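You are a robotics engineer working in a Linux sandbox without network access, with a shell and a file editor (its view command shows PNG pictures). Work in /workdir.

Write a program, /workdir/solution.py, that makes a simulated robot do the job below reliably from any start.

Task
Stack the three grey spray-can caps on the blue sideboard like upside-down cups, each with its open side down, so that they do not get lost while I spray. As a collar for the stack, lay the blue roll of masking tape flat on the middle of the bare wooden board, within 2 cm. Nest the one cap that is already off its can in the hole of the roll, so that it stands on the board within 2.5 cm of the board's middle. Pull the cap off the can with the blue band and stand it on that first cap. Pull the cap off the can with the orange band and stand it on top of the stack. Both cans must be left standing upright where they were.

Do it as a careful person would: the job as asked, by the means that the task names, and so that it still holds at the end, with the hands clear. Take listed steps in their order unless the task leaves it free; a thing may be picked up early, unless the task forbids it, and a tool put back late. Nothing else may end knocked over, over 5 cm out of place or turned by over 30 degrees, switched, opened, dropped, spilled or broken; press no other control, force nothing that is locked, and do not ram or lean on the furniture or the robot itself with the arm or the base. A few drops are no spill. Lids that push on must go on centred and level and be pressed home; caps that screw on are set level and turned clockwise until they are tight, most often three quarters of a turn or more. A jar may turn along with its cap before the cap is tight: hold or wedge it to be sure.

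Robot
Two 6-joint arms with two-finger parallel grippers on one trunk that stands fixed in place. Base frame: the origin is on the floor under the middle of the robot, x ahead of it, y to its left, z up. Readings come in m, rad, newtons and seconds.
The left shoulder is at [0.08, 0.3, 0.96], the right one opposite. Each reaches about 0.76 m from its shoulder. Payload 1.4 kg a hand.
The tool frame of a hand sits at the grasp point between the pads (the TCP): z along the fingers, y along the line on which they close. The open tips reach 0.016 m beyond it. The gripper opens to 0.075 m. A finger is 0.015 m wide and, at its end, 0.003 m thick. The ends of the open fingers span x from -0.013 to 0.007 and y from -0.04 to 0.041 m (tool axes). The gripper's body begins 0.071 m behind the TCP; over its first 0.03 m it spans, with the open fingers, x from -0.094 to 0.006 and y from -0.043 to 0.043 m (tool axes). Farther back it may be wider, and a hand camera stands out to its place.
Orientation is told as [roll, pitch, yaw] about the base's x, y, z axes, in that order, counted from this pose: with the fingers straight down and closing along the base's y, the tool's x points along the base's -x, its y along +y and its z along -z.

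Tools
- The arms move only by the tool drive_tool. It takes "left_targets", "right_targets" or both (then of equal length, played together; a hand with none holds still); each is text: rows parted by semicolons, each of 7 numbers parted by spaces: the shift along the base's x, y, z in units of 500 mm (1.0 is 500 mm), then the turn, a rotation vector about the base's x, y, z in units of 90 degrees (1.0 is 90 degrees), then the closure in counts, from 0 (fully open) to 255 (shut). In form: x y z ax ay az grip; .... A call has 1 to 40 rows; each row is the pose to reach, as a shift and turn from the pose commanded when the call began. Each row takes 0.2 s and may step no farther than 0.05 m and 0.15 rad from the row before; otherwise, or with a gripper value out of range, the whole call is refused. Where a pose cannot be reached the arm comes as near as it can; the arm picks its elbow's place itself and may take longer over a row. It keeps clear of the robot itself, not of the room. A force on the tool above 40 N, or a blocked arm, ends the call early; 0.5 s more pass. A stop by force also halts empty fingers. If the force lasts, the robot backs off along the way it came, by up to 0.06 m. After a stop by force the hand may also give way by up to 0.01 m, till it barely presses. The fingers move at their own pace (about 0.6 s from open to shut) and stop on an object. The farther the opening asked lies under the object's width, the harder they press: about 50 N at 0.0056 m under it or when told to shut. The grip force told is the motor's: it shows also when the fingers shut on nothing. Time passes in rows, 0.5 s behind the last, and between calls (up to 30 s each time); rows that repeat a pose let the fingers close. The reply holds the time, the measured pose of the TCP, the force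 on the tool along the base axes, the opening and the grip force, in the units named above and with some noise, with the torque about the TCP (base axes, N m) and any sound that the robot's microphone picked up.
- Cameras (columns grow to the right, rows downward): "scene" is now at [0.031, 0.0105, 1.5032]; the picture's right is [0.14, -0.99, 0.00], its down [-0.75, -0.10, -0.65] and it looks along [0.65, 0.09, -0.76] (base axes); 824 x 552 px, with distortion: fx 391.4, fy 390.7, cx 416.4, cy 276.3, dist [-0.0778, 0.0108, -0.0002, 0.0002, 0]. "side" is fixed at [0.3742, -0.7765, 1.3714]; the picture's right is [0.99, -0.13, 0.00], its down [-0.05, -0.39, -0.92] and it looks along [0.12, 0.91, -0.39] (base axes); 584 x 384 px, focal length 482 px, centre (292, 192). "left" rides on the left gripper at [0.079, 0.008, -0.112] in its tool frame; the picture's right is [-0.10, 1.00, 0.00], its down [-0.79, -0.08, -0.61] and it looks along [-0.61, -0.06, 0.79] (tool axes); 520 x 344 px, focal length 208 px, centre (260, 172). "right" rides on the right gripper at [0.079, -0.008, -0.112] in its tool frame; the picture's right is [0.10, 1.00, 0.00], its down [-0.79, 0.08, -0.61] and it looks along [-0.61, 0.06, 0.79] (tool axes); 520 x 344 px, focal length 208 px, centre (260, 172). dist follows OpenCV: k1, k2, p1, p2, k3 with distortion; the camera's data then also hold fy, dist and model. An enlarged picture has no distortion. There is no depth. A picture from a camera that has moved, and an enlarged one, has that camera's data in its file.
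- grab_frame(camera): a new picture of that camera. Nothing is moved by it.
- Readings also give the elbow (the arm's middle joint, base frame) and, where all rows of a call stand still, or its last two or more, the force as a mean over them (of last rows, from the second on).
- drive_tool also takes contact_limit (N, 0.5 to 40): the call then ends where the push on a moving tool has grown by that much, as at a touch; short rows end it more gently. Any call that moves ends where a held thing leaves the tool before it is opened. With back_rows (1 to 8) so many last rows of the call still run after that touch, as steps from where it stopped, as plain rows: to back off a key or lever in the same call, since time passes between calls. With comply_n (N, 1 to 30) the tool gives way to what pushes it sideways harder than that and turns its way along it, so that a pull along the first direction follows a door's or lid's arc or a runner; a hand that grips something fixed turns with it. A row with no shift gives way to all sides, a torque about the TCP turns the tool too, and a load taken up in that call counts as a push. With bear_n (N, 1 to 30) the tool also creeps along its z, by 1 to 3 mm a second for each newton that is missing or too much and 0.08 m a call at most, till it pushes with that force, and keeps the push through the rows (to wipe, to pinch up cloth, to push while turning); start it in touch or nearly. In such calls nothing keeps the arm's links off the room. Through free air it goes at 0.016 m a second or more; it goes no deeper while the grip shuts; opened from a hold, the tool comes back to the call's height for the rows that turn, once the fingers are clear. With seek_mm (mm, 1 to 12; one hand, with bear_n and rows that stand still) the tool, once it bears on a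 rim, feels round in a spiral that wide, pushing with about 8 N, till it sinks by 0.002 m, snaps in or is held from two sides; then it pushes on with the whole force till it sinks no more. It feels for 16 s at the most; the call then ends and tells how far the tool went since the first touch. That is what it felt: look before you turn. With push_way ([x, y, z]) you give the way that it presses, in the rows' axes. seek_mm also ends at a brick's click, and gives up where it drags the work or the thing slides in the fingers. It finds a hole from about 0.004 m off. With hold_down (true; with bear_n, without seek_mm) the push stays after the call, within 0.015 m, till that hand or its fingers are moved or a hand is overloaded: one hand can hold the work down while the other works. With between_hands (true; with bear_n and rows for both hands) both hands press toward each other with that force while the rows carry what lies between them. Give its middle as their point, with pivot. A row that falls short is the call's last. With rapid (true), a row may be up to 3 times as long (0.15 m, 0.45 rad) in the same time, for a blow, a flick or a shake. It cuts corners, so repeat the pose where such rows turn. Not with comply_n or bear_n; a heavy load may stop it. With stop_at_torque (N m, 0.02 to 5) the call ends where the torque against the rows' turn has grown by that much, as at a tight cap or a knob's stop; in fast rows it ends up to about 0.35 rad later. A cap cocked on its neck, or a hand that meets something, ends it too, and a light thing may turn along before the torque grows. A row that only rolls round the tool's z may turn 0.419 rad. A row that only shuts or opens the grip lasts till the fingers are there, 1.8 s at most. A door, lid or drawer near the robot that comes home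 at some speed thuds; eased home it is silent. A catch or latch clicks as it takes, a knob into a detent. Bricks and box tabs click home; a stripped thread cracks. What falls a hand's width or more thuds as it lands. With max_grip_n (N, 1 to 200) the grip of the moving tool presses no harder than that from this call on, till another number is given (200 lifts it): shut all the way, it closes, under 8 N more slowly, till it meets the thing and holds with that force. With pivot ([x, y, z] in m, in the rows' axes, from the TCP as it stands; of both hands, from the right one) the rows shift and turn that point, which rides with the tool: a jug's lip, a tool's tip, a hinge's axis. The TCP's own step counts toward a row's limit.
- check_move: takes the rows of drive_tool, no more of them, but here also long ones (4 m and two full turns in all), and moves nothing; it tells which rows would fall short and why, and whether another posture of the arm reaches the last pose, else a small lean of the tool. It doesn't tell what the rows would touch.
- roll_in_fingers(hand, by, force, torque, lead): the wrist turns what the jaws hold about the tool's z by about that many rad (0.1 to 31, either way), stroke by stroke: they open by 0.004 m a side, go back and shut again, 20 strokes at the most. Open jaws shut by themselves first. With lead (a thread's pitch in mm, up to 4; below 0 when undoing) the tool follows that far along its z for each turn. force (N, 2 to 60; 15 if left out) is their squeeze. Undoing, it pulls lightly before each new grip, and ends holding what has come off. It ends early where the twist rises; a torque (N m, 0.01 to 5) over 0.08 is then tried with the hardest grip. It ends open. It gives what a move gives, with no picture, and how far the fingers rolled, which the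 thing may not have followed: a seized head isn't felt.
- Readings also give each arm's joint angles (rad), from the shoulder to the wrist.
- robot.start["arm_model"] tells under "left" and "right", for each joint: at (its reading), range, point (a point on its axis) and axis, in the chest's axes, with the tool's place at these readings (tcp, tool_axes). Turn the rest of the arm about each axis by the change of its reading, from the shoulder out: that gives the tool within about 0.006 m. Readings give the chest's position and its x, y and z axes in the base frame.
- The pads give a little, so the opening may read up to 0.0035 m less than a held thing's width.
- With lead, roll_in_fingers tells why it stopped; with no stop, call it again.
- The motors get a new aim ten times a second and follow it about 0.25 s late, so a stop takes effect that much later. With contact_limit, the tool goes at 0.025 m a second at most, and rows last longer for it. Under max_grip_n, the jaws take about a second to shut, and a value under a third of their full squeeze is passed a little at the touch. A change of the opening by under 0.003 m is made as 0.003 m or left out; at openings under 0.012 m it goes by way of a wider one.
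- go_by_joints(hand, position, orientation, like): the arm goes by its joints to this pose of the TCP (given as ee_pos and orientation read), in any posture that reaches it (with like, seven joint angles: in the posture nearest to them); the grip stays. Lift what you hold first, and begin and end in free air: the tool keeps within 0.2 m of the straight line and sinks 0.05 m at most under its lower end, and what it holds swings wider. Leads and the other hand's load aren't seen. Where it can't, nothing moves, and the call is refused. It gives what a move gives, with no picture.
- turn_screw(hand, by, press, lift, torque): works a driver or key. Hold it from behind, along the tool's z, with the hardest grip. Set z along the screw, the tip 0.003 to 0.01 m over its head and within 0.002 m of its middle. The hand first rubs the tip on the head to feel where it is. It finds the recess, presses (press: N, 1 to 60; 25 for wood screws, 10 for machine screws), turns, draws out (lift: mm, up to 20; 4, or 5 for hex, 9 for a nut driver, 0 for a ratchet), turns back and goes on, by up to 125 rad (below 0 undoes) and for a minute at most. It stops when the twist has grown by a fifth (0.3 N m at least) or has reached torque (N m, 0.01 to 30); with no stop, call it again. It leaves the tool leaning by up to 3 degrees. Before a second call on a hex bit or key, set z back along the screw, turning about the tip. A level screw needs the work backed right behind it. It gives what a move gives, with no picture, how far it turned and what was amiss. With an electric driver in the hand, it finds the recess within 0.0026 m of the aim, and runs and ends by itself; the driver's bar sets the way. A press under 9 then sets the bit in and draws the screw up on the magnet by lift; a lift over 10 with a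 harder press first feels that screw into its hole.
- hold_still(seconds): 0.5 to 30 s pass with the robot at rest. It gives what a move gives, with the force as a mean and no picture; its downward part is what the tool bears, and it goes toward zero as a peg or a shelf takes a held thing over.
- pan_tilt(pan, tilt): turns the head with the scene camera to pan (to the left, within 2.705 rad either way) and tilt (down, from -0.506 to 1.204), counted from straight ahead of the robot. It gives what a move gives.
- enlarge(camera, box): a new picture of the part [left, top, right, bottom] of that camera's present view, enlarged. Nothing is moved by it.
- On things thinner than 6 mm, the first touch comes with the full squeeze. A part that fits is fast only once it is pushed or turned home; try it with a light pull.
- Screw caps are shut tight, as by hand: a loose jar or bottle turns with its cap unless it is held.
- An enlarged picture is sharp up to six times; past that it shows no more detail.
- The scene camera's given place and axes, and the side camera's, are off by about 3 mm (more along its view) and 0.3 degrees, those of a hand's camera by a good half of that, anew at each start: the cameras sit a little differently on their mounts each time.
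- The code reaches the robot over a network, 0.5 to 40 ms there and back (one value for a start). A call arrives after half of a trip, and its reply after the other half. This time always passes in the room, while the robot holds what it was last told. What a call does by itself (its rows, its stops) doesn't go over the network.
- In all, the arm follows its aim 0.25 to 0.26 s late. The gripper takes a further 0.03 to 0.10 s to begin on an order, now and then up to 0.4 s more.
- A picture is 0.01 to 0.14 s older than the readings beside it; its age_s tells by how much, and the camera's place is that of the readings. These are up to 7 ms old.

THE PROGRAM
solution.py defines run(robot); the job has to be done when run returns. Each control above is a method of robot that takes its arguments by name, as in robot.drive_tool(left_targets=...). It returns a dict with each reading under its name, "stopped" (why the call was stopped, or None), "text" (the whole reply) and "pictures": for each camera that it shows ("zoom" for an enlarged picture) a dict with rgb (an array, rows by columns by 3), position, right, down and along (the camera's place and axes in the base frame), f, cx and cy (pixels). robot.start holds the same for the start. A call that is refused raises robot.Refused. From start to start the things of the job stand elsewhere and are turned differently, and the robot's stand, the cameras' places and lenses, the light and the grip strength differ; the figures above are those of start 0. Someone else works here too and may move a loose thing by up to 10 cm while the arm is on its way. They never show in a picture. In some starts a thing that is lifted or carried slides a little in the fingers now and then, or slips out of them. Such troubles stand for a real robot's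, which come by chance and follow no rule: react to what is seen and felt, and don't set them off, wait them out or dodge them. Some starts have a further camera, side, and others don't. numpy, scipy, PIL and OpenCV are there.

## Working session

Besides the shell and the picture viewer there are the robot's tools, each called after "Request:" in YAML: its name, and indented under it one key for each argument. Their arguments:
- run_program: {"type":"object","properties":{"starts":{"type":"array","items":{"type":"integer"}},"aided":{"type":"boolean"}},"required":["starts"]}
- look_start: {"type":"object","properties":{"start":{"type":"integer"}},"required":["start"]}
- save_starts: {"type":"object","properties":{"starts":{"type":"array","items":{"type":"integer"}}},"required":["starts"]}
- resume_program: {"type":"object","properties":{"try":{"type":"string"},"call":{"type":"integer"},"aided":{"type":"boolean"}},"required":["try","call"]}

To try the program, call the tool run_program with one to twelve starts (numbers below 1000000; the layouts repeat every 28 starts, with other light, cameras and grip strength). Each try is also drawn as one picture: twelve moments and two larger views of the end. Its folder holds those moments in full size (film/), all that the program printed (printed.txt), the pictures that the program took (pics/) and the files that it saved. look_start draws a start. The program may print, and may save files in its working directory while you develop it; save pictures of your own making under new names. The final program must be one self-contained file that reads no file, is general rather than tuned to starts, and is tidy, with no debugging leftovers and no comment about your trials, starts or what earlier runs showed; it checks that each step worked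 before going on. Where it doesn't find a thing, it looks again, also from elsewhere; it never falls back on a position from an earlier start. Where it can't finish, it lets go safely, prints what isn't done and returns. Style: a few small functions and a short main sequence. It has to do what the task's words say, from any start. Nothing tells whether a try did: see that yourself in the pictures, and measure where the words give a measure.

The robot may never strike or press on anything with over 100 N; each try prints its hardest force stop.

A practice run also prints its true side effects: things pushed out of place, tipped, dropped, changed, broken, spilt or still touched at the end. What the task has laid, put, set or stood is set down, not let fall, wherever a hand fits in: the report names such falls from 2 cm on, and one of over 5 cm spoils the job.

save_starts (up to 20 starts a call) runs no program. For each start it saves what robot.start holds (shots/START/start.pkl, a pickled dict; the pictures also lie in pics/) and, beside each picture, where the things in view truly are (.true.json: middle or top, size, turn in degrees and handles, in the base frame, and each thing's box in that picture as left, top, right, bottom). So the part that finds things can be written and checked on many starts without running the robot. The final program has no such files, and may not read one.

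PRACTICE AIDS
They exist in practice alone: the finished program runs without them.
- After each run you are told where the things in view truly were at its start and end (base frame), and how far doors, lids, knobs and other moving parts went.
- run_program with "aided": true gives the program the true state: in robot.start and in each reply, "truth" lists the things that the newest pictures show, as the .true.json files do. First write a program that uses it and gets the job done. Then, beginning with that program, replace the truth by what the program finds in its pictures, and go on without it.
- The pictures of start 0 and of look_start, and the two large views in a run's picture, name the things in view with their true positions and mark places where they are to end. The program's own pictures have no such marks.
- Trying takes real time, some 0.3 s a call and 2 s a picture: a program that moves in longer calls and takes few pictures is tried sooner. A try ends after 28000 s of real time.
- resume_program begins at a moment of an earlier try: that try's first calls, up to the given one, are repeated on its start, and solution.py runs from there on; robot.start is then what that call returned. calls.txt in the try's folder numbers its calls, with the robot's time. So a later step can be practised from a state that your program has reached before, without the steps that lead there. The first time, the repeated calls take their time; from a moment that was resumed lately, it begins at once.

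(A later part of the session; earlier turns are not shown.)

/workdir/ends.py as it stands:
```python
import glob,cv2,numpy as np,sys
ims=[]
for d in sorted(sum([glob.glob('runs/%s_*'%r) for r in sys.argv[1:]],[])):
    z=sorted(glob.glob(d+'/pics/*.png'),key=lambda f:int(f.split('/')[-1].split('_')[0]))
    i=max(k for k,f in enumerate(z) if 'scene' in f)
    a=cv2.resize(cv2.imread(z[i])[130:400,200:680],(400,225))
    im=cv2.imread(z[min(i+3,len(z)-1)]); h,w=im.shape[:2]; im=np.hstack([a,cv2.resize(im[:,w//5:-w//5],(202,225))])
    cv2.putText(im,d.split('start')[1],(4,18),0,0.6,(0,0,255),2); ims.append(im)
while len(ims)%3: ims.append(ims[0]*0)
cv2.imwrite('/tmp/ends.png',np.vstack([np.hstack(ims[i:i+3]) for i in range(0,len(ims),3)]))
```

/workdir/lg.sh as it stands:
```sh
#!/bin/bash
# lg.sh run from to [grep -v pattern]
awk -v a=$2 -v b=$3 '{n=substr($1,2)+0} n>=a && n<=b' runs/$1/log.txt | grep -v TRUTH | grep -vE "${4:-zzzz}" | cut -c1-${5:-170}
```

```bash
cd /workdir && ./lg.sh 066_start6 415 540 'zzzz' 220 | head -220
```

```text
#415 586s     T ('spray ', [0.511, -0.007, 0.892], 3) ('lid', [0.512, -0.011, 0.976], 3)
#416 586s     T ('spray ', [0.512, -0.007, 0.891], 2) ('lid', [0.512, -0.011, 0.975], 2)
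#417 587s     T ('lid', [0.512, -0.011, 0.974], 2)
#418 588s     T ('lid', [0.511, -0.01, 0.974], 2)
#420 589s     T ('spray ', [0.512, -0.007, 0.891], 3) ('lid', [0.511, -0.01, 0.974], 3)
#423 592s     T ('lid', [0.511, -0.011, 0.974], 3)
#424 592s     T ('lid', [0.512, -0.01, 0.974], 2)
#427 595s   down r calls 21 miss [ 0.2  0.9 11.2] lead [ 2.  1. -3.] F [-1.5, -1.3, 1.8]
#427 595s > shut_on left
#427 595s   route l [0.511 0.075 0.998] [-95.  72.] n 31 cost 0.0 0.6 0.6 cpu 1.6
#429 603s   fit CAN_TOP hand [ 0.5104 -0.0082  0.7981] d [  5.4 -10.5  -1.9] tilt 0.0 q 0.87
#429 603s   corr l [  1.  -6. -10.] [ 0. -0. -0.]
#435 609s   settle l [0.508 0.04  0.986] yt [-95.  72.] calls 6 miss [-0.5 -0.6  0.7] lead [-1. -0.  5.] slack 30
#436 609s   fit CAN_TOP hand [ 0.5043 -0.0007  0.801 ] d [-0.6 -2.9  1. ] tilt 0.0 q 0.87
#439 611s   settle l [0.508 0.04  0.986] yt [-95.  72.] calls 3 miss [ 0.5 -0.4  0.8] lead [ 1. -1. -4.] slack 31
#440 611s   fit CAN_TOP hand [0.505  0.0024 0.7996] d [ 0.1  0.1 -0.4] tilt 0.0 q 0.86
#443 614s   settle l [0.505 0.005 0.983] yt [-95.  72.] calls 3 miss [ 0.3 -0.7 -0.5] lead [-0. -2.  3.] slack 35
#444 614s   fit CAN_TOP hand [0.5056 0.002  0.8018] d [ 0.7 -0.2  1.8] tilt 0.0 q 0.84
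#445 616s     T ('spray ', [0.513, -0.007, 0.891], 2)
#445 616s   grip l (0.0, 200) -> 0.065 58.3
#445 616s > pull_apart right left
#446 616s     d r [0.5047 0.0007 0.9198] yt [80.  82.5] lead [ 2.  0. -7.] [-0.2 -0.8  0.2] F [-1.9, -1.1, 3.9] 0.0642
#446 616s     d l [0.5038 0.0047 0.9809] yt [-95.2  71.7] lead [ 1. -2. 10.] [-0.1 -0.5 -0.2] F [-2.4, -0.5, -2.3] 0.065
#447 617s     T ('spray ', [0.513, -0.005, 0.891], 3) ('lid', [0.512, -0.009, 0.974], 3)
#447 617s     d r [0.5052 0.0015 0.9197] yt [80.3 83.1] lead [  1.  -0. -11.] [-0.8 -0.4 -0.1] F [-3.9, -1.8, 2.9] 0.0642
#447 617s     d l [0.5041 0.0055 0.9815] yt [-94.9  70.9] lead [ 0. -3. 16.] [-0.9 -0.2 -0.4] F [-7.3, 0.1, -6.1] 0.065
#448 618s     T ('lid', [0.513, -0.009, 0.974], 3)
#448 618s     d r [0.5056 0.0014 0.9195] yt [80.4 83.2] lead [  1.  -1. -16.] [-1.4 -0.3 -0.4] F [-4.0, -1.8, 3.5] 0.0642
#448 618s     d l [0.5052 0.0062 0.9819] yt [-94.8  70.2] lead [-1. -4. 23.] [-2.3 -0.2 -0.6] F [-9.7, 1.3, -7.1] 0.065
#449 619s     T ('spray ', [0.514, -0.005, 0.891], 3)
#449 619s     d r [0.5061 0.0018 0.9194] yt [80.4 83. ] lead [ -0.  -2. -20.] [-1.6 -0.2 -0.5] F [-2.7, -0.4, 3.6] 0.0642
#449 619s     d l [0.5063 0.0073 0.983 ] yt [-94.5  70.3] lead [-3. -6. 29.] [-3.3 -0.1 -1. ] F [5.6, 0.4, -4.6] 0.065
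#450 619s     d r [0.5062 0.0021 0.919 ] yt [80.4 83. ] lead [ -1.  -2. -24.] [-2.1 -0.1 -0.7] F [2.9, -0.3, 5.3] 0.0642
#450 619s     d l [0.5058 0.0066 0.9831] yt [-94.6  70.2] lead [-4. -6. 36.] [-4.3 -0.1 -1.3] F [-6.1, 2.6, -8.3] 0.065
#451 620s     T ('spray ', [0.514, -0.006, 0.891], 3) ('lid', [0.514, -0.01, 0.974], 3)
#451 620s     d r [0.5067 0.0012 0.9186] yt [80.3 82.9] lead [ -2.  -2. -28.] [-2.4 -0.  -0.8] F [1.2, -1.0, 6.8] 0.0642
#451 620s     d l [0.507  0.0064 0.983 ] yt [-94.2  70.4] lead [-6. -7. 43.] [-5.2 -0.1 -2. ] F [-14.4, 2.3, -10.6] 0.065
#452 621s     T ('spray ', [0.515, -0.006, 0.891], 3) ('lid', [0.514, -0.011, 0.974], 3)
#452 621s     d r [0.5069 0.0009 0.9183] yt [80.1 83.1] lead [ -4.  -2. -33.] [-2.9 -0.  -0.8] F [1.7, -1.3, 9.4] 0.0642
#452 621s     d l [0.5074 0.0052 0.9835] yt [-94.3  70.6] lead [-8. -7. 49.] [-6.  -0.2 -2.4] F [-6.6, 2.2, -10.8] 0.065
#453 623s     T ('spray ', [0.516, -0.007, 0.891], 3) ('lid', [0.516, -0.012, 0.974], 3)
#453 623s     d r [0.5079 0.     0.9187] yt [79.7 83.2] lead [ -5.  -1. -33.] [-3.1 -0.  -0.4] F [1.9, 0.9, 6.9] 0.0642
#453 623s     d l [0.5086 0.0043 0.9836] yt [-93.8  70.7] lead [-9. -6. 49.] [-5.9 -0.4 -2.9] F [-5.6, 1.0, -9.5] 0.065
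#454 626s     T ('spray ', [0.51, -0.002, 0.89], 2) ('lid', [0.514, 0.02, 0.973], 32, 14.0)
#454 626s STOP stopped in row 7 (left hand): the held thing left the tool; the commanded pose is now the measured one
#454 626s SOUND heard: pop
#454 626s     d r [0.5017 0.0062 0.9193] yt [81.9 83.8] lead [0. 0. 0.] [0. 0. 0.] F [-0.3, -0.3, 1.3] 0.0643
#454 626s     d l [ 0.498  -0.0032  1.0515] yt [-97.5  79.3] lead [0. 0. 0.] [0. 0. 0.] F [-0.5, 0.3, -0.3] 0.0
#455 627s     T ('spray ', [0.511, -0.003, 0.89], 1) ('lid', [0.516, 0.02, 0.973], 33, 13.0)
#455 627s     d r [0.5046 0.0036 0.9188] yt [81.  83.1] lead [ 2. -3. -2.] [-0.6  1.  -0.8] F [-0.4, 0.2, -0.3] 0.0643
#455 627s     d l [0.5026 0.0059 1.0546] yt [-95.1  72.3] lead [ 2. -1. -3.] [0.5 0.  0.1] F [-10.2, 1.2, -4.4] 0.0
#455 627s Setback: the left hand has lost what it held.
#455 627s > let_go left
#456 628s   grip l (0.075,) -> 0.0748 0.0
#457 631s > stand_can right
#463 635s     T ('spray ', [0.512, -0.003, 0.89], 1) ('lid', [0.517, 0.02, 0.973], 33, 13.0)
#463 635s   down r calls 6 miss [0.5 0.2 8. ] lead [ 1. -3. -4.] F [-1.9, -0.6, 1.0]
#463 635s > let_go right
#464 636s     T ('spray ', [0.513, -0.004, 0.889], 0) ('lid', [0.52, 0.018, 0.971], 32, 12.0)
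#464 636s   grip r (0.075,) -> 0.075 0.1
#465 639s > park left
#465 639s   route l [0.3  0.42 1.08] [27. 60.] n 31 cost 15.1 15.1 0.0 cpu 1.3
#466 647s > park right
#466 647s   route r [ 0.3  -0.42  1.08] [-27.  60.] n 28 cost 0.4 0.4 0.0 cpu 1.7
#470 656s   fit BOARD scene [0.6957 0.0324 0.7955] d [ 3.6  1.1 -4.5] tilt 0.0 q 0.98
#471 656s   fit TAPE scene [0.6885 0.0316 0.8166] d [-1.5  1.6 -1.4] tilt 0.0 q 0.79
#472 656s   fit CAP_TOP scene [0.6819 0.0301 0.8177] d [-5.2 -1.4 -0.3] tilt 0.0 q 0.40
#472 656s   fit CAP_TOP scene [0.6866 0.0295 0.8683] d [-0.5 -2.1 -0.9] tilt 0.0 q 0.98
#472 656s   fit CAP_TOP scene [0.6862 0.029  0.9204] d [-0.9 -2.6 -0. ] tilt 0.0 q 0.00
#473 656s   fit CAN_BODY scene [ 0.5259 -0.0022  0.7995] d [10.9 -2.2 -0.5] tilt 0.0 q 0.80
#473 656s   fit CAP scene [0.5172 0.0135 0.9479] d [-8.3 15.7  0.5] tilt 0.0 q 0.28
#474 656s   fit CAN_BODY scene [0.4496 0.1743 0.7984] d [ 4.6  4.3 -1.6] tilt 0.0 q 0.90
#474 656s   fit CAP scene [0.445  0.1724 0.9471] d [-3.5 -1.6 -0.3] tilt 0.0 q 0.28
#475 656s   fit CAP scene [ 0.6088 -0.5503  0.8   ] d [18.8 -0.3  0. ] tilt 0.0 q 0.23
#475 656s   fit TIP3 scene [ 0.5998 -0.5558  0.8   ] d [ 9.8 -5.8  0. ] tilt 0.0 q 0.24
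#475 656s   fit TIP3 scene [ 0.5981 -0.5437  0.8   ] d [ 8.1  6.3 -0. ] tilt 0.0 q 0.19
#475 656s   fit TIP3 scene [ 0.6    -0.5505  0.8   ] d [10.  -0.5  0. ] tilt 0.0 q 0.14
#475 656s   fit TIP3 scene [ 0.6028 -0.5524  0.8   ] d [12.8 -2.4 -0. ] tilt 0.0 q 0.14
#475 656s   fit TIP3 scene [ 0.597  -0.554   0.8001] d [ 7.  -4.   0.1] tilt 0.0 q 0.09
#475 656s   fit TIP3 scene [ 0.5962 -0.5617  0.8   ] d [  6.2 -11.7   0. ] tilt 0.0 q 0.14
#475 656s   fit TIP3 scene [ 0.6093 -0.5647  0.8   ] d [ 19.3 -14.7   0. ] tilt 0.0 q 0.22
#475 656s   fit TIP3 scene [ 0.59   -0.5624  0.8002] d [  0.  -12.4   0.2] tilt 0.0 q 0.20
#475 656s   fit TIP3 scene [ 0.6027 -0.5568  0.8002] d [12.7 -6.8  0.2] tilt 0.0 q 0.18
#475 656s   fit TIP3 scene [ 0.6025 -0.5449  0.8001] d [12.5  5.1  0.1] tilt 0.0 q 0.19
#475 656s   fit TIP3 scene [ 0.5783 -0.5538  0.8001] d [-11.7  -3.8   0.1] tilt 0.0 q 0.16
#475 656s   fit TIP3 scene [ 0.5972 -0.5557  0.8001] d [ 7.2 -5.7  0.1] tilt 0.0 q 0.17
#475 656s   fit TIP3 scene [ 0.5708 -0.5376  0.8   ] d [-19.2  12.4  -0. ] tilt 0.0 q 0.21
#475 656s   fit TIP3 scene [ 0.6    -0.5443  0.8005] d [10.   5.7  0.5] tilt 0.0 q 0.15
#475 656s   fit TIP3 scene [ 0.6028 -0.5538  0.8   ] d [12.8 -3.8  0. ] tilt 0.0 q 0.12
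#475 656s   fit TIP3 scene [ 0.6043 -0.5543  0.8001] d [14.3 -4.3  0.1] tilt 0.0 q 0.12
#475 656s   fit TIP3 scene [ 0.6056 -0.5623  0.8002] d [ 15.6 -12.3   0.2] tilt 0.0 q 0.14
#475 656s   fit TIP3 scene [ 0.6078 -0.5638  0.8003] d [ 17.8 -13.8   0.3] tilt 0.0 q 0.18
#475 656s   fit TIP3 scene [ 0.6099 -0.563   0.8   ] d [ 19.9 -13.    0. ] tilt 0.0 q 0.27
#475 656s   fit TIP3 scene [ 0.5691 -0.5543  0.7997] d [-20.9  -4.3  -0.3] tilt 0.0 q 0.23
#475 656s   fit TIP3 scene [ 0.5996 -0.5498  0.8001] d [9.6 0.2 0.1] tilt 0.0 q 0.18
#475 656s   fit TIP3 scene [ 0.5996 -0.5406  0.7999] d [ 9.6  9.4 -0.1] tilt 0.0 q 0.24
#475 656s   fit TIP3 scene [ 0.5987 -0.5602  0.8003] d [  8.7 -10.2   0.3] tilt 0.0 q 0.25
#475 656s   fit TIP3 scene [ 0.5947 -0.5543  0.8001] d [ 4.7 -4.3  0.1] tilt 0.0 q 0.23
#476 656s   fit CAP scene [ 0.3025 -0.4255  0.7999] d [ 2.5  4.5 -0.1] tilt 0.0 q 0.09
#476 656s   fit TIP3 scene [ 0.3006 -0.4343  0.8001] d [ 0.6 -4.3  0.1] tilt 0.0 q 0.13
#476 656s   fit TIP3 scene [ 0.2993 -0.4281  0.7999] d [-0.7  1.9 -0.1] tilt 0.0 q 0.07
#476 656s   fit TIP3 scene [ 0.304  -0.4341  0.8001] d [ 4.  -4.1  0.1] tilt 0.0 q 0.02
#476 656s   fit TIP3 scene [ 0.2963 -0.4302  0.8   ] d [-3.7 -0.2 -0. ] tilt 0.0 q 0.03
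#476 656s   fit TIP3 scene [ 0.2978 -0.4289  0.7999] d [-2.2  1.1 -0.1] tilt 0.0 q 0.04
#476 656s   fit TIP3 scene [ 0.3004 -0.4268  0.8   ] d [0.4 3.2 0. ] tilt 0.0 q 0.04
#476 656s   fit TIP3 scene [ 0.3055 -0.426   0.7999] d [ 5.5  4.  -0.1] tilt 0.0 q 0.14
#476 656s   fit TIP3 scene [ 0.3017 -0.43    0.7999] d [ 1.7  0.  -0.1] tilt 0.0 q 0.05
#476 656s   fit TIP3 scene [ 0.2992 -0.4294  0.7997] d [-0.8  0.6 -0.3] tilt 0.0 q 0.03
#476 656s   fit TIP3 scene [ 0.2984 -0.429   0.8   ] d [-1.6  1.  -0. ] tilt 0.0 q 0.05
#476 656s   fit TIP3 scene [ 0.2994 -0.4307  0.8001] d [-0.6 -0.7  0.1] tilt 0.0 q 0.07
#476 656s   fit TIP3 scene [ 0.3019 -0.4326  0.7998] d [ 1.9 -2.6 -0.2] tilt 0.0 q 0.07
#476 656s   fit TIP3 scene [ 0.3027 -0.4286  0.7999] d [ 2.7  1.4 -0.1] tilt 0.0 q 0.07
#476 656s   fit TIP3 scene [ 0.3017 -0.4285  0.8001] d [1.7 1.5 0.1] tilt 0.0 q 0.04
#476 656s   fit TIP3 scene [ 0.2997 -0.4282  0.7999] d [-0.3  1.8 -0.1] tilt 0.0 q 0.04
#476 656s   fit TIP3 scene [ 0.3    -0.4327  0.8   ] d [-0.  -2.7  0. ] tilt 0.0 q 0.04
#476 656s   fit TIP3 scene [ 0.3119 -0.4233  0.8   ] d [11.9  6.7 -0. ] tilt 0.0 q 0.06
#476 656s   fit TIP3 scene [ 0.3023 -0.4313  0.7999] d [ 2.3 -1.3 -0.1] tilt 0.0 q 0.08
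#476 656s   fit TIP3 scene [ 0.3183 -0.4335  0.8   ] d [18.3 -3.5  0. ] tilt 0.0 q 0.21
#476 656s   fit TIP3 scene [ 0.3006 -0.4253  0.8001] d [0.6 4.7 0.1] tilt 0.0 q 0.07
#476 656s   fit TIP3 scene [ 0.3099 -0.4273  0.7999] d [ 9.9  2.7 -0.1] tilt 0.0 q 0.05
#476 656s   fit TIP3 scene [ 0.3088 -0.4278  0.7999] d [ 8.8  2.2 -0.1] tilt 0.0 q 0.08
#476 656s   fit TIP3 scene [ 0.3095 -0.4368  0.8001] d [ 9.5 -6.8  0.1] tilt 0.0 q 0.11
#476 656s   fit TIP3 scene [ 0.3124 -0.4292  0.8   ] d [12.4  0.8  0. ] tilt 0.0 q 0.12
#477 656s   fit CAP scene [ 0.5757 -0.5335  0.8   ] d [20.7 -3.5 -0. ] tilt 0.0 q 0.21
#477 656s   fit TIP3 scene [ 0.5661 -0.5219  0.8006] d [11.1  8.1  0.6] tilt 0.0 q 0.26
#477 656s   fit TIP3 scene [ 0.5668 -0.5277  0.8001] d [11.8  2.3  0.1] tilt 0.0 q 0.21
#477 656s   fit TIP3 scene [ 0.5614 -0.5346  0.8001] d [ 6.4 -4.6  0.1] tilt 0.0 q 0.16
#477 656s   fit TIP3 scene [ 0.5627 -0.5389  0.8002] d [ 7.7 -8.9  0.2] tilt 0.0 q 0.08
#477 656s   fit TIP3 scene [ 0.5494 -0.5408  0.8   ] d [ -5.6 -10.8   0. ] tilt 0.0 q 0.12
#477 656s   fit TIP3 scene [ 0.5456 -0.513   0.7995] d [-9.4 17.  -0.5] tilt 0.0 q 0.13
#477 656s   fit TIP3 scene [ 0.5608 -0.5123  0.7998] d [ 5.8 17.7 -0.2] tilt 0.0 q 0.20
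#477 656s   fit TIP3 scene [ 0.5612 -0.5223  0.8001] d [6.2 7.7 0.1] tilt 0.0 q 0.15
#477 656s   fit TIP3 scene [ 0.5661 -0.5224  0.8   ] d [11.1  7.6  0. ] tilt 0.0 q 0.13
#477 656s   fit TIP3 scene [ 0.5698 -0.5261  0.7996] d [14.8  3.9 -0.4] tilt 0.0 q 0.16
#477 656s   fit TIP3 scene [ 0.5702 -0.5248  0.7997] d [15.2  5.2 -0.3] tilt 0.0 q 0.17
#477 656s   fit TIP3 scene [ 0.57   -0.5286  0.7999] d [15.   1.4 -0.1] tilt 0.0 q 0.24
#477 656s   fit TIP3 scene [ 0.5699 -0.5353  0.8002] d [14.9 -5.3  0.2] tilt 0.0 q 0.23
#477 656s   fit TIP3 scene [ 0.5643 -0.5291  0.8   ] d [ 9.3  0.9 -0. ] tilt 0.0 q 0.24
#477 656s   fit TIP3 scene [ 0.5667 -0.5335  0.8001] d [11.7 -3.5  0.1] tilt 0.0 q 0.12
#477 656s   fit TIP3 scene [ 0.57   -0.5363  0.8   ] d [15.  -6.3  0. ] tilt 0.0 q 0.10
#477 656s   fit TIP3 scene [ 0.5715 -0.5399  0.8004] d [16.5 -9.9  0.4] tilt 0.0 q 0.16
#477 656s   fit TIP3 scene [ 0.5748 -0.542   0.8002] d [ 19.8 -12.    0.2] tilt 0.0 q 0.14
#477 656s   fit TIP3 scene [ 0.5763 -0.5122  0.7999] d [21.3 17.8 -0.1] tilt 0.0 q 0.26
#477 656s   fit TIP3 scene [ 0.5625 -0.5285  0.8001] d [7.5 1.5 0.1] tilt 0.0 q 0.23
#477 656s   fit TIP3 scene [ 0.5673 -0.525   0.8   ] d [12.3  5.  -0. ] tilt 0.0 q 0.19
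#477 656s   fit TIP3 scene [ 0.5664 -0.5246  0.7999] d [11.4  5.4 -0.1] tilt 0.0 q 0.17
#477 656s   fit TIP3 scene [ 0.5659 -0.5249  0.8   ] d [10.9  5.1 -0. ] tilt 0.0 q 0.21
#477 656s   fit TIP3 scene [ 0.5666 -0.524   0.7999] d [11.6  6.  -0.1] tilt 0.0 q 0.24
#478 656s   fit CAP scene [ 0.6092 -0.5511  0.7998] d [-20.8  -6.1  -0.2] tilt 0.0 q 0.23
#478 656s   fit TIP3 scene [ 0.6029 -0.5564  0.7998] d [-27.1 -11.4  -0.2] tilt 0.0 q 0.17
#478 656s   fit TIP3 scene [ 0.6367 -0.5466  0.8   ] d [ 6.7 -1.6  0. ] tilt 0.0 q 0.09
#478 656s   fit TIP3 scene [ 0.6264 -0.5556  0.8   ] d [ -3.6 -10.6   0. ] tilt 0.0 q 0.10
#478 656s   fit TIP3 scene [ 0.6474 -0.5427  0.8002] d [17.4  2.3  0.2] tilt 0.0 q 0.13
#478 656s   fit TIP3 scene [ 0.6033 -0.5582  0.7999] d [-26.7 -13.2  -0.1] tilt 0.0 q 0.12
#478 656s   fit TIP3 scene [ 0.606  -0.5643  0.8001] d [-24.  -19.3   0.1] tilt 0.0 q 0.18
#478 656s   fit TIP3 scene [ 0.6316 -0.5456  0.8   ] d [ 1.6 -0.6  0. ] tilt 0.0 q 0.12
#478 656s   fit TIP3 scene [ 0.6144 -0.5665  0.8   ] d [-15.6 -21.5   0. ] tilt 0.0 q 0.14
#478 656s   fit TIP3 scene [ 0.6041 -0.5566  0.7999] d [-25.9 -11.6  -0.1] tilt 0.0 q 0.19
#478 656s   fit TIP3 scene [ 0.6031 -0.5455  0.7996] d [-26.9  -0.5  -0.4] tilt 0.0 q 0.19
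#478 656s   fit TIP3 scene [ 0.602  -0.5362  0.7995] d [-28.    8.8  -0.5] tilt 0.0 q 0.18
#478 656s   fit TIP3 scene [ 0.6031 -0.5458  0.7997] d [-26.9  -0.8  -0.3] tilt 0.0 q 0.14
#478 656s   fit TIP3 scene [ 0.6033 -0.5567  0.7998] d [-26.7 -11.7  -0.2] tilt 0.0 q 0.15
#478 656s   fit TIP3 scene [ 0.6389 -0.5463  0.8   ] d [ 8.9 -1.3 -0. ] tilt 0.0 q 0.08
#478 656s   fit TIP3 scene [ 0.643  -0.5457  0.8001] d [13.  -0.7  0.1] tilt 0.0 q 0.09
#478 656s   fit TIP3 scene [ 0.6476 -0.5427  0.8001] d [17.6  2.3  0.1] tilt 0.0 q 0.11
#478 656s   fit TIP3 scene [ 0.6245 -0.5263  0.7998] d [-5.5 18.7 -0.2] tilt 0.0 q 0.12
#478 656s   fit TIP3 scene [ 0.6081 -0.5627  0.7999] d [-21.9 -17.7  -0.1] tilt 0.0 q 0.22
#478 656s   fit TIP3 scene [ 0.6113 -0.5632  0.7999] d [-18.7 -18.2  -0.1] tilt 0.0 q 0.31
#478 656s   fit TIP3 scene [ 0.6118 -0.5638  0.7999] d [-18.2 -18.8  -0.1] tilt 0.0 q 0.18
#478 656s   fit TIP3 scene [ 0.6109 -0.5652  0.7999] d [-19.1 -20.2  -0.1] tilt 0.0 q 0.13
#478 656s   fit TIP3 scene [ 0.6502 -0.5527  0.8003] d [20.2 -7.7  0.3] tilt 0.0 q 0.10
#478 656s   fit TIP3 scene [ 0.6025 -0.5618  0.8   ] d [-27.5 -16.8  -0. ] tilt 0.0 q 0.19
#478 656s   fit TIP3 scene [ 0.6028 -0.5561  0.7998] d [-27.2 -11.1  -0.2] tilt 0.0 q 0.19
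#478 656s LOST [] True
#478 656s > move_can orange
#478 656s > shut_on right
#478 656s   route r [ 0.462 -0.043  0.93 ] [33. 82.] n 24 cost 0.0 0.1 0.1 cpu 1.3
#480 694s   fit BARE_TOP hand [ 0.515  -0.0002  0.7994] d [-10.5   2.   -0.6] tilt 0.0 q 0.97
#480 694s   corr r [-2. -7.  8.] [-0. -0.  0.]
#481 695s   settle r [ 0.492 -0.024  0.915] yt [33. 82.] calls 1 miss [ 0.4 -0.  -0.7] lead [-1.  5.  4.] slack 43
#482 695s   fit BARE_TOP hand [ 0.5245 -0.0022  0.7999] d [-1.   0.  -0.1] tilt 0.0 q 0.91
#484 697s   settle r [ 0.525 -0.002  0.91 ] yt [33. 82.] calls 2 miss [0.3 1.2 0.2] lead [-2.  2. -1.] slack 49
#485 698s     T ('spray ', [0.513, -0.003, 0.89], 1) ('lid', [0.521, 0.018, 0.972], 33, 9.0)
#485 698s   grip r (0.058, 200) -> 0.0648 58.4
#485 698s > carry_can right orange
#486 699s     T ('spray ', [0.509, -0.005, 0.891], 3) ('lid', [0.521, 0.018, 0.972], 34, 9.0)
#487 700s     T ('spray ', [0.507, -0.006, 0.891], 4) ('lid', [0.52, 0.017, 0.972], 35, 9.0)
#488 701s     T ('spray ', [0.507, -0.005, 0.893], 4) ('lid', [0.521, 0.019, 0.974], 35, 9.0)
#489 702s     T ('spray ', [0.512, -0.001, 0.903], 2) ('lid', [0.522, 0.021, 0.985], 33, 9.0)
#490 703s     T ('spray ', [0.513, 0.0, 0.91], 1) ('lid', [0.522, 0.021, 0.992], 32, 10.0)
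#490 703s   route r [ 0.495 -0.199  0.936] [-22.  82.] n 15 cost 0.1 0.1 0.0 cpu 1.6
#491 710s     T ('spray ', [0.495, -0.189, 0.929], 6) ('lid', [0.515, -0.173, 1.011], 33, -44.0)
#492 711s     T ('spray ', [0.492, -0.189, 0.927], 4) ('lid', [0.51, -0.179, 1.01], 30)
#493 712s     T ('spray ', [0.492, -0.187, 0.927], 4) ('lid', [0.509, -0.18, 1.011], 29)
#494 712s     T ('spray ', [0.491, -0.187, 0.923], 3) ('lid', [0.509, -0.18, 1.006], 30)
#495 713s     T ('spray ', [0.49, -0.186, 0.92], 2) ('lid', [0.509, -0.18, 1.004], 30)
#496 714s     T ('spray ', [0.49, -0.186, 0.919], 2) ('lid', [0.509, -0.179, 1.002], 30)
#497 714s     T ('spray ', [0.491, -0.184, 0.915], 2) ('lid', [0.511, -0.178, 0.998], 31, -44.0)
#498 715s     T ('spray ', [0.492, -0.185, 0.914], 1) ('lid', [0.512, -0.18, 0.997], 31, -44.0)
#499 716s     T ('spray ', [0.491, -0.186, 0.911], 1) ('lid', [0.512, -0.181, 0.994], 31, -45.0)
#500 717s     T ('spray ', [0.489, -0.185, 0.905], 0) ('lid', [0.511, -0.179, 0.987], 32, -45.0)
#502 718s     T ('spray ', [0.49, -0.183, 0.901], 1) ('lid', [0.512, -0.179, 0.984], 32, -45.0)
#503 719s     T ('spray ', [0.49, -0.183, 0.899], 1) ('lid', [0.512, -0.179, 0.981], 32, -45.0)
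#504 720s     T ('spray ', [0.49, -0.184, 0.895], 1) ('lid', [0.512, -0.179, 0.978], 32, -45.0)
#505 721s     T ('spray ', [0.49, -0.185, 0.892], 1) ('lid', [0.513, -0.18, 0.975], 32, -45.0)
#506 721s     T ('spray ', [0.49, -0.185, 0.89], 1) ('lid', [0.513, -0.18, 0.972], 32, -45.0)
#507 722s     T ('spray ', [0.491, -0.185, 0.89], 1) ('lid', [0.513, -0.181, 0.972], 32, -45.0)
#508 723s     T ('spray ', [0.492, -0.185, 0.89], 1) ('lid', [0.513, -0.18, 0.973], 32, -45.0)
#509 724s     T ('spray ', [0.493, -0.184, 0.89], 1) ('lid', [0.514, -0.18, 0.973], 31, -45.0)
#510 724s     T ('spray ', [0.493, -0.185, 0.89], 1) ('lid', [0.513, -0.18, 0.973], 31, -45.0)
#511 725s     T ('spray ', [0.492, -0.184, 0.89], 2)
#512 726s     T ('lid', [0.512, -0.18, 0.973], 31, -45.0)
#514 727s   down r calls 23 miss [ 1.2 -0.4 -1.4] lead [-4. -2. -3.] F [-0.4, -0.2, 4.1]
#514 727s > let_go right
#515 729s     T ('spray ', [0.495, -0.182, 0.889], 0) ('lid', [0.516, -0.176, 0.971], 30)
#515 729s   grip r (0.075,) -> 0.0746 0.1
#516 732s > park left
#516 732s > park right
#516 732s   route r [ 0.3  -0.42  1.08] [-27.  60.] n 18 cost 0.2 0.2 0.0 cpu 1.3
#520 739s   fit BOARD scene [0.6966 0.0315 0.7953] d [ 5.1 -0.8 -4.7] tilt 0.0 q 0.97
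```

```bash
cd /workdir && python3 ends.py 066 && cat parts/d_arm.py
```

```text
# ---------------------------------------------------------------- the arms

UPPER_ARM, FOREARM = 0.264, 0.2522
LINK_RADII = [0.045, 0.045, 0.05, 0.038, 0.034, 0.035, 0.036, 0.038, 0.04, 0.042]
FINGER = [(-0.006, 0.012, -0.059, 0.016), (-0.032, 0.012, -0.059, 0.016), (-0.058, 0.012, -0.059, 0.016),
          (-0.082, 0.012, -0.06, 0.016), (-0.003, 0.008, -0.032, 0.012), (-0.028, 0.008, -0.034, 0.012),
          (-0.001, 0.003, -0.01, 0.009), (-0.017, 0.003, -0.01, 0.009), (-0.002, 0, 0.008, 0.009)]
JOINT_DOUBT = np.array([0.015, 0.035, 0.035, 0.04, 0.04, 0.04])


def shoulder_axis(side):
    return np.array([0.06, 0.3 * side, 0.96])


def hand_balls(side, opening):
    """Balls (x, y, z, radius) in tool axes that cover, first, the camera, then the wrist and, last, the fingers."""
    balls = [(0.086, 0.009 * side, -0.122, 0.016), (-0.1, 0, -0.165, 0.04)]
    balls += [(x, 0.1 * x * side, -0.127, 0.008) for x in (0.008, 0.032, 0.056)]
    balls += [(-0.044, 0, z, 0.032) for z in (-0.115, -0.145, -0.175, -0.205)]
    balls += [(x, y, -0.085, 0.02) for x in (-0.012, -0.044, -0.076) for y in (-0.03, 0, 0.03)]
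    return np.array(balls + [(x, way * (opening / 2 + y), z, r) for way in (-1, 1) for x, y, z, r in FINGER])


class Posture:
    """An arm at tool poses: its joints' angles, a point on each axis, these axes, and the reach that is left (m)."""

    def __init__(self, side, tool):
        x, y, z = (tool.R[..., i] for i in range(3))
        cross = tool.p - 0.0445 * x - 0.1655 * z
        out = unit(flat(cross - shoulder_axis(side)))
        across = np.cross(UP, out)
        link = unit(z - dot(z, across) * across)
        swivel = np.cross(across, link)
        shoulder, wrist = shoulder_axis(side) + 0.02 * out, cross - 0.0746 * link
        span = norm(wrist - shoulder)[..., None]

        def lean(v):
            return np.arctan2(dot(v, out), v[..., 2:])

        def corner(a, b, opposite):
            return np.arccos(np.clip((a ** 2 + b ** 2 - opposite ** 2) / (2 * a * b), -1, 1))

        rise = lean(wrist - shoulder) - corner(span, UPPER_ARM, FOREARM)
        bend = np.pi + 0.24 - corner(UPPER_ARM, FOREARM, span)
        pitch = lean(link) % (2 * np.pi) - rise - bend
        aside, roll = -np.arcsin(dot(z, across)), -np.arctan2(dot(swivel, y), dot(swivel, x))
        elbow = shoulder + UPPER_ARM * (np.sin(rise) * out + np.cos(rise) * UP)
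        spare = [1.536 + rise, 3.054 - bend, 1.536 - abs(pitch), 1.53 - abs(aside), 2.06 - abs(roll)]
        self.angles = np.concatenate([np.arctan2(out[..., 1:2], out[..., :1]), rise, bend, pitch, aside, roll], -1)
        self.points = np.stack([shoulder - 0.02 * out, shoulder, elbow, wrist, cross, cross], -2)
        self.axes = np.stack([UP + 0 * z, across, across, across, swivel, z], -2)
        self.slack = np.minimum(UPPER_ARM + FOREARM - span, 0.1 * np.minimum.reduce(spare))[..., 0]


def gap_to_posts(centres, radii, posts):
    centres, posts = centres.astype(np.float32)[..., None], posts.astype(np.float32).T
    aside = np.hypot(centres[..., 0, :] - posts[0], centres[..., 1, :] - posts[1]) - posts[2]
    above = centres[..., 2, :] - posts[3]
    gap = np.hypot(np.maximum(aside, 0), np.maximum(above, 0)) + np.minimum(np.maximum(aside, above), 0)
    return (gap.min(-1) - radii).min(-1)


def gap_to_balls(centres, radii, others, other_radii):
    squares = dot(centres, centres) + dot(others, others).T - 2 * centres @ others.T
    return ((np.sqrt(np.maximum(squares, 0)) - other_radii).min(-1) - radii).min(-1)


class Arm:
    """One arm. Its true pose is its reading, corrected by its joints' offsets and by its camera's last sight."""

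    def __init__(self, robot, world, name):
        self.robot, self.world, self.name, self.side = robot, world, name, 1 if name == "left" else -1
        self.other = None
        self.note(robot.start)
        self.forget()
        self.command, self.width, self.mount = self.reading, OPEN, np.zeros(3)
        self.held = self.held_at = self.way = None

    def forget(self):
        self.offsets, self.certainty, self.correction = np.zeros(6), np.diag(JOINT_DOUBT ** -2), Pose()

    def note(self, reply):
        R = Rotation.from_euler("xyz", reply[self.name + "_orientation"]).as_matrix() @ FLIP
        self.reading, self.opening = Pose(reply[self.name + "_ee_pos"], R), reply[self.name + "_opening"]
        self.joints, self.steered = reply[self.name + "_joint angles"], np.zeros((2, 6))

    def bent(self, tool, offsets):
        """The tool pose after small turns of the joints."""
        arm = Posture(self.side, tool)
        turns = offsets[:, None] * arm.axes
        return Pose(tool.p + np.cross(turns, tool.p[..., None, :] - arm.points).sum(-2), turn(turns.sum(-2)) @ tool.R)

    @property
    def pose(self):
        return self.bent(self.reading, self.offsets) * self.correction

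    def read_as(self, tool):
        """The reading at which the tool truly has this pose."""
        return self.bent(tool * self.correction.inverse(), -self.offsets)

    def balls(self, tool):
        """Balls that cover the arm at the given tool poses, and the reach that is left there."""
        arm = Posture(self.side, self.read_as(tool))
        shoulder, elbow, wrist = (arm.points[..., i:i + 1, :] for i in (1, 2, 3))
        hand = hand_balls(self.side, self.width if self.held is None else self.opening)
        centres = [shoulder + np.c_[[0.53, 0.76, 1]] * (elbow - shoulder),
                   wrist + np.c_[0:0.95:7j] * (elbow - wrist), tool.apply(hand[:, :3])]
        off_trunk = (centres[2][..., 0, ::2] - [0.17, 0.98]).max(-1)
        return np.concatenate(centres, -2), np.r_[LINK_RADII, hand[:, 3]], np.minimum(arm.slack, off_trunk)

    def unstretched(self, command):
        """The command, drawn back where it would straighten the elbow."""
        shoulder, wrist = Posture(self.side, command).points[[1, 3]]
        return command + unit(shoulder - wrist) * max(norm(wrist - shoulder) + 0.006 - UPPER_ARM - FOREARM, 0)

    def rows_to(self, commands, step):
        rows = [self.command]
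        for command in map(self.unstretched, commands):
            way = max(norm(command.p - rows[-1].p), norm(rotvec(command.R @ rows[-1].R.T)) / 4)
            count = max(int(np.ceil(way / step)), 1)
            rows += list(rows[-1].toward(command, np.arange(1, count + 1) / count))
        return rows[1:]

    def row_text(self, row):
        numbers = np.r_[(row.p - self.command.p) / 0.5, rotvec(row.R @ self.command.R.T) / (np.pi / 2)]
        return " ".join(f"{v:.5f}" for v in numbers) + f" {round(255 * (1 - self.width / OPEN))}"

    def follow(self, poses, step=0.03):
        """Moves the tool through the given true poses; the lead that bears a can grows with the reach."""
        lead = self.reading.inverse() * self.command if self.held in CANS else Pose()
        reach = [norm(flat(pose.p - shoulder_axis(self.side))) for pose in [self.pose, *poses]]
        leads = Pose().toward(lead, np.divide(reach[1:], reach[0]))
        drive({self: self.rows_to([self.read_as(pose) * lead for pose, lead in zip(poses, leads)], step)})
        if norm(self.miss(poses[-1])[0]) > 0.04:
            self.give_up()

    def give_up(self):
        """Takes the command back to where the arm has got to."""
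        here, angles = self.reading, Rotation.from_matrix(self.reading.R @ FLIP).as_euler("xyz")
        try:
            self.note(self.robot.go_by_joints(hand=self.name, position=here.p.tolist(), orientation=angles.tolist(),
                                              like=list(self.joints)))
            self.command = here
        except self.robot.Refused:
            drive({self: self.rows_to([here], 0.02)})
        raise Trouble(f"the {self.name} arm did not get there")

    def shift(self, by, twist=np.zeros(3)):
        drive({self: self.rows_to([Pose(self.command.p + by, turn(twist) @ self.command.R)], 0.012)})

    def steer(self, by, twist):
        """Leads the command on by the least turns of the joints; a joint that has stuck is led further."""
        arm, (angles, asked) = Posture(self.side, self.reading), self.steered
        effect = np.c_[np.cross(arm.axes, self.reading.p - arm.points) / 0.001, arm.axes / 0.015]
        turns = np.linalg.solve(effect @ effect.T + np.eye(6) / 0.02 ** 2, effect @ np.r_[by / 0.001, twist / 0.015])
        stuck = ((arm.angles - angles) * asked < 0.3 * asked ** 2) & (asked * turns > 0)
        drive({self: self.rows_to([self.bent(self.command, turns + stuck * np.clip(2 * turns, -0.004, 0.004))], 0.02)})
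        self.steered = arm.angles, turns

    def miss(self, pose):
        """The shift and the turn that are still wanting to a pose."""
        return pose.p - self.pose.p, rotvec(pose.R @ self.pose.R.T)

    def settle(self, pose, tolerance):
        """Goes to a pose and leads the command on until the soft joints have followed."""
        for count in range(12):
            miss, twist = self.miss(pose)
            if norm(miss) < tolerance and norm(twist) < 0.025:
                return
            if norm(self.command.p - self.reading.p) > 0.04:
                break
            (self.shift if count == 0 and norm(miss) > 0.014 else self.steer)(miss, twist)
        if norm(self.miss(pose)[0]) > 0.008:
            self.give_up()

    def touch_down(self, pose, seen=False):
        """Sinks to a pose; unless the ground there was seen, it goes on until the load stands by itself."""
        stalled, start, rest = 0, self.pose.p[2], None
        for _ in range(60):
            before, (miss, twist) = self.pose.p[2], self.miss(pose)
            if seen and -miss[2] < 0.002:
                return
            self.steer(flat(miss) - (0.002 if seen and -miss[2] < 0.007 else 0.003) * UP, twist)
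            stalled = stalled + 1 if before - self.pose.p[2] < 0.0007 else 0
            push = self.reading.p[2] - self.command.p[2]
            if not (stalled and rest):
                rest = self.command if push > 0 else None
            near = -miss[2] < (0.004 if start - before > 0.003 else 0.001)
            if rest and ((stalled >= 2 and (near or push > 0.02)) or push > 0.035):
                return drive({self: self.rows_to([rest], 0.012)})
        raise Trouble(f"the {self.name} hand found nothing to stand its load on")

    def grip(self, width, force=200):
        self.width = width
        drive({self: [self.command]}, max_grip_n=force)

    def calibrate(self):
        """Finds how the camera sits on its mount from where it shows the open fingers."""
        view = View(self.robot.grab_frame(camera=self.name), self.reading.inverse())
        seen, match = fit(view, FINGERS, Pose(), [0.003] * 3 + [1e-6] * 3,
                          lattice(np.eye(3), [0.005] * 3, [0.001] * 3))
        if match > 0.7:
            self.mount = -seen.p

    def view(self):
        view = View(self.robot.grab_frame(camera=self.name), self.pose * Pose(self.mount) * self.reading.inverse())
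        tool, half = self.pose, self.opening / 2
        view.screen(tool.apply(np.array(list(product((-0.094, 0.01), (-0.05, 0.05), (-0.06, -0.1))))))
        for way in (-1, 1):
            finger = [(0.01, 0, 0.017), (-0.01, 0, 0.017), (0.01, 0.005, 0.017), (0.011, 0, -0.07),
                      (-0.06, 0, -0.06), (0.011, 0.028, -0.07), (0.011, 0.028, -0.05), (-0.06, 0.028, -0.06)]
            view.screen(tool.apply((np.array(finger) + [0, half, 0]) * [1, way, 1]),
                        lambda points, way=way: way * (points - tool.p) @ tool.R[:, 1] > half + 0.002)
        return view

    def spot(self, view, shape, guess, span, doubt=FREE):
        ray = unit(guess.p + shape.middle - view.camera.p)
        across = unit(np.cross(ray, view.camera.R[:, 1]))
        grain = 0.009 * norm(guess.p + shape.middle - view.camera.p)
        shifts = lattice([across, np.cross(ray, across), ray], [span, span, 0.8 * span], [grain, grain, 4 * grain])
        return fit(view, shape, guess, doubt, shifts)

    def look_at(self, shape, pose, span, doubt=FREE):
        """Where a standing thing seems to be from this hand; a can shows too little of itself to tell its lean."""
        view = self.view()
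        self.world.screen(view, shape, pose)
        if self.held:
            view.screen((self.pose * self.held_at).apply(self.held.hull))
        tall = shape.height > 2 * CAP_H
        seen, match = self.spot(view, shape, pose, span, UNTURNED if tall else doubt)
        if match < 0.55:
            match = fit(view, shape, seen, FREE)[1]
        if match < 0.55 or norm(seen.p - pose.p) > 1.5 * span or (tall and abs(seen.p - pose.p)[2] > 0.013):
            raise Trouble(f"the {self.name} hand does not see the thing where it was")
        return seen

    def learn(self, shape, pose):
        """Improves the joints' offsets by a look at a thing that stands at a known place."""
        seen = self.look_at(shape, pose, 0.045)
        arm = Posture(self.side, self.reading)
        noise = np.array([0.004, 0.004, 0.004, 0.017, 0.017])
        effect = np.c_[np.cross(arm.axes, seen.p - arm.points), np.cross(arm.axes, UP)[:, :2]] / noise
        self.certainty += effect @ effect.T
        error = np.r_[pose.p - seen.p, (pose.R - seen.R)[:2, 2]]
        self.offsets += np.linalg.solve(self.certainty, effect @ (error / noise))

    def sight(self, shape, pose, span=0.012, doubt=FREE):
        """Corrects the arm's pose by a thing that stands at a known place; returns how far the tool was off."""
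        seen, before = self.look_at(shape, pose, span, doubt), self.pose
        true = Pose(pose.p, swing(seen.R[:, 2], pose.R[:, 2])) * Pose(-seen.p) * before
        self.correction = self.correction * before.inverse() * true
        return norm(true.p - before.p)

    def check_hold(self):
        """Measures how the held cap or roll lies in the fingers."""
        if self.opening < self.way.holds[0]:
            raise Trouble(f"the {self.name} hand has lost what it held")
        shape, doubt = self.held, STEADY if self.held in CAPS[1:] else FREE
        if shape in CAPS:
            across, squeeze = self.held_at.R[1], min(self.opening + 0.0004 - 2 * CAP_R, 0) / (2 * CAP_R)
            shape = Shape(shape.hull + squeeze * dot(shape.hull, across) * across)
        view, fits = self.view(), []
        for pivot in (0, 0.25, -0.25, 0.5, -0.5):
            guess = self.pose * Pose(R=turn(np.array([0, pivot, 0]))) * self.held_at
            fits.append(self.spot(view, shape, guess, 0.012, doubt))
            if fits[-1][1] > 0.65:
                break
        seen, match = best_fit(fits)
        if match < 0.55:
            raise Trouble(f"the {self.name} hand does not see what it holds")
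        self.held_at = self.pose.inverse() * seen


def drive(moves, **options):
    """Plays rows of commanded poses for one arm or both."""
    arm = next(iter(moves))
    count = max(map(len, moves.values()))
    for first in range(0, count, 40):
        rows = {one: (rows + rows[-1:] * count)[first:min(first + 40, count)] for one, rows in moves.items()}
        reply = arm.robot.drive_tool(**{one.name + "_targets": "; ".join(map(one.row_text, rows[one])) for one in rows},
                                     **options)
        leads = {one: one.reading.inverse() * one.command for one in rows}
        short = "out of reach" in reply["text"]
        for one in (arm, arm.other):
            one.note(reply)
            if "commanded pose is now the measured" in reply["text"]:
                one.command = one.reading
            elif one in rows:
                one.command = one.reading * leads[one] if short or reply["stopped"] else rows[one][-1]
        if reply["stopped"]:
            raise Trouble(reply["stopped"])
        if short:
            return
```

View /tmp/ends.png

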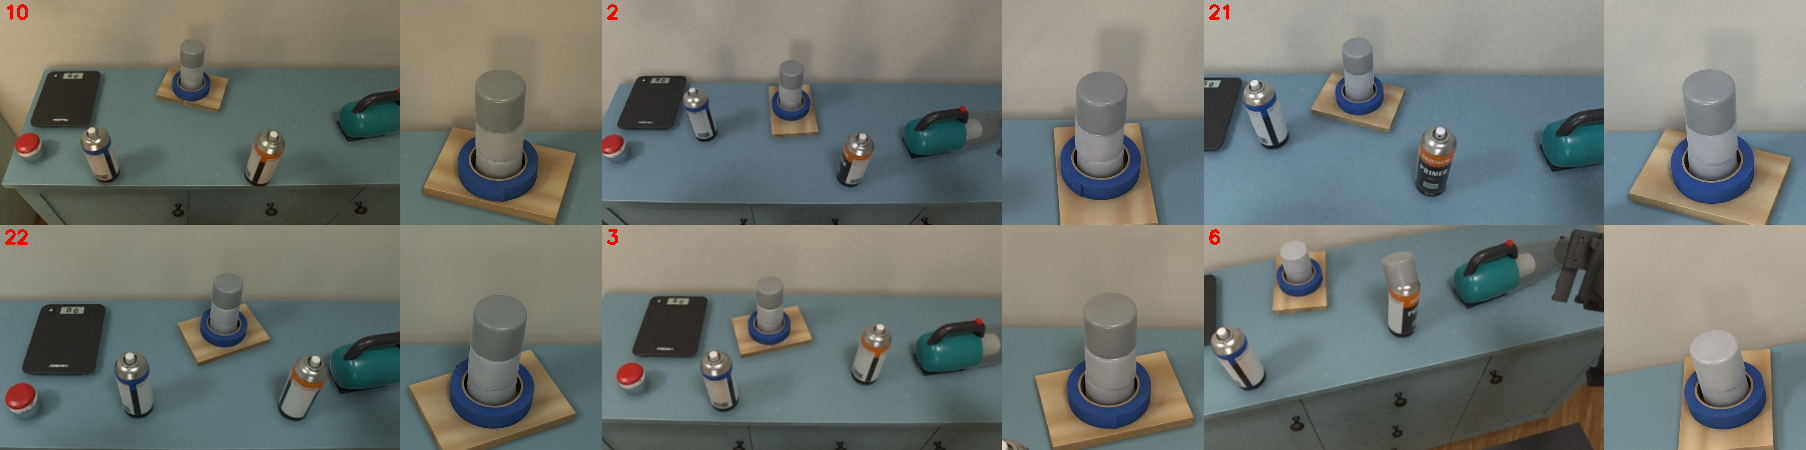

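```bash
cd /workdir && grep -l "held thing left the tool" runs/*/log.txt runs/*/printed.txt 2>/dev/null | sort -u; echo; for f in $(grep -l "held thing left the tool" runs/*/log.txt); do echo == $f; grep -B0 -A1 "held thing left the tool" $f | cut -c1-140; done | head -150
```

```text
runs/024_start5/log.txt
runs/024_start5/printed.txt
runs/025_start9/log.txt
runs/025_start9/printed.txt
runs/029_start15/log.txt
runs/029_start15/printed.txt
runs/033_start15/log.txt
runs/033_start15/printed.txt
runs/037_start214/printed.txt
runs/041_start214/log.txt
runs/041_start214/printed.txt
runs/041_start229/log.txt
runs/041_start229/printed.txt
runs/042_start316/printed.txt
runs/042_start322/printed.txt
runs/042_start332/printed.txt
runs/043_start402/printed.txt
runs/051_start570/printed.txt
runs/060_start11/log.txt
runs/060_start11/printed.txt
runs/060_start12/log.txt
runs/060_start12/printed.txt
runs/060_start13/log.txt
runs/060_start13/printed.txt
runs/060_start2/log.txt
runs/060_start2/printed.txt
runs/060_start21/log.txt
runs/060_start21/printed.txt
runs/060_start4/log.txt
runs/060_start4/printed.txt
runs/063_start17/log.txt
runs/063_start17/printed.txt
runs/066_start6/log.txt
runs/066_start6/printed.txt

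== runs/024_start5/log.txt
#128 179s STOP stopped in row 7 (right hand): the held thing left the tool; the commanded pose is now the measured one
#128 179s TROUBLE stopped in row 7 (right hand): the held thing left the tool; the commanded pose is now the measured one
#128 179s > let_go right
== runs/025_start9/log.txt
#63 118s STOP stopped in row 3 (right hand): the held thing left the tool; the commanded pose is now the measured one
#63 118s TROUBLE stopped in row 3 (right hand): the held thing left the tool; the commanded pose is now the measured one
#63 118s > let_go right
== runs/029_start15/log.txt
#354 439s STOP stopped in row 2 (right hand): the held thing left the tool; the commanded pose is now the measured one
#354 439s Setback: stopped in row 2 (right hand): the held thing left the tool; the commanded pose is now the measured one.
#354 439s > let_go right
== runs/033_start15/log.txt
#57 100s STOP stopped in row 5 (left hand): the held thing left the tool; the commanded pose is now the measured one
#57 100s Setback: stopped in row 5 (left hand): the held thing left the tool; the commanded pose is now the measured one.
#57 100s > let_go left
--
#85 142s STOP stopped in row 8 (left hand): the held thing left the tool; the commanded pose is now the measured one
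#85 142s Setback: stopped in row 8 (left hand): the held thing left the tool; the commanded pose is now the measured one.
#85 142s > let_go left
== runs/041_start214/log.txt
#67 101s STOP stopped in row 3 (left hand): the held thing left the tool; the commanded pose is now the measured one
#67 101s     d l [0.4415 0.0321 0.8557] yt [-39.4  52.2] lead [0. 0. 0.] [0. 0. 0.] F [-0.1, 0.3, 0.2] 0.0
#67 101s Setback: stopped in row 3 (left hand): the held thing left the tool; the commanded pose is now the measured one.
#67 101s > let_go left
== runs/041_start229/log.txt
#233 309s STOP stopped in row 24 (left hand): the held thing left the tool; the commanded pose is now the measured one
#233 309s     d l [0.4719 0.1234 1.0138] yt [-12.6  85.7] lead [0. 0. 0.] [0. 0. 0.] F [0.4, -0.9, -1.6] 0.0577
#233 309s Setback: stopped in row 24 (left hand): the held thing left the tool; the commanded pose is now the measured one.
#233 309s > let_go left
--
#313 425s STOP stopped in row 6 (left hand): the held thing left the tool; the commanded pose is now the measured one
#313 425s     d l [0.4773 0.2568 0.9809] yt [17.5 85.4] lead [0. 0. 0.] [0. 0. 0.] F [0.2, 0.4, 0.5] 0.058
#313 425s Setback: stopped in row 6 (left hand): the held thing left the tool; the commanded pose is now the measured one.
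#313 425s > let_go left
== runs/060_start11/log.txt
#371 466s Setback: the held thing left the tool.
#371 466s > let_go left
--
#524 685s Setback: the held thing left the tool.
#524 685s > let_go left
== runs/060_start12/log.txt
#116 165s Setback: the held thing left the tool.
#116 165s > let_go right
== runs/060_start13/log.txt
#114 156s Setback: the held thing left the tool.
#114 156s > let_go right
--
#155 205s Setback: the held thing left the tool.
#155 205s > let_go right
== runs/060_start2/log.txt
#117 166s Setback: the held thing left the tool.
#117 166s > let_go left
== runs/060_start21/log.txt
#117 165s Setback: the held thing left the tool.
#117 165s > let_go left
--
#539 697s Setback: the held thing left the tool.
#539 697s > let_go left
== runs/060_start4/log.txt
#107 150s Setback: the held thing left the tool.
#107 150s > let_go left
== runs/063_start17/log.txt
#63 102s STOP stopped in row 1 (left hand): the held thing left the tool; the commanded pose is now the measured one
#63 102s Setback: stopped in row 1 (left hand): the held thing left the tool; the commanded pose is now the measured one.
#63 102s > let_go left
--
#215 326s STOP stopped in row 1 (left hand): the held thing left the tool; the commanded pose is now the measured one
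#215 326s Setback: stopped in row 1 (left hand): the held thing left the tool; the commanded pose is now the measured one.
#215 326s > let_go left
== runs/066_start6/log.txt
#454 626s STOP stopped in row 7 (left hand): the held thing left the tool; the commanded pose is now the measured one
#454 626s SOUND heard: pop
```

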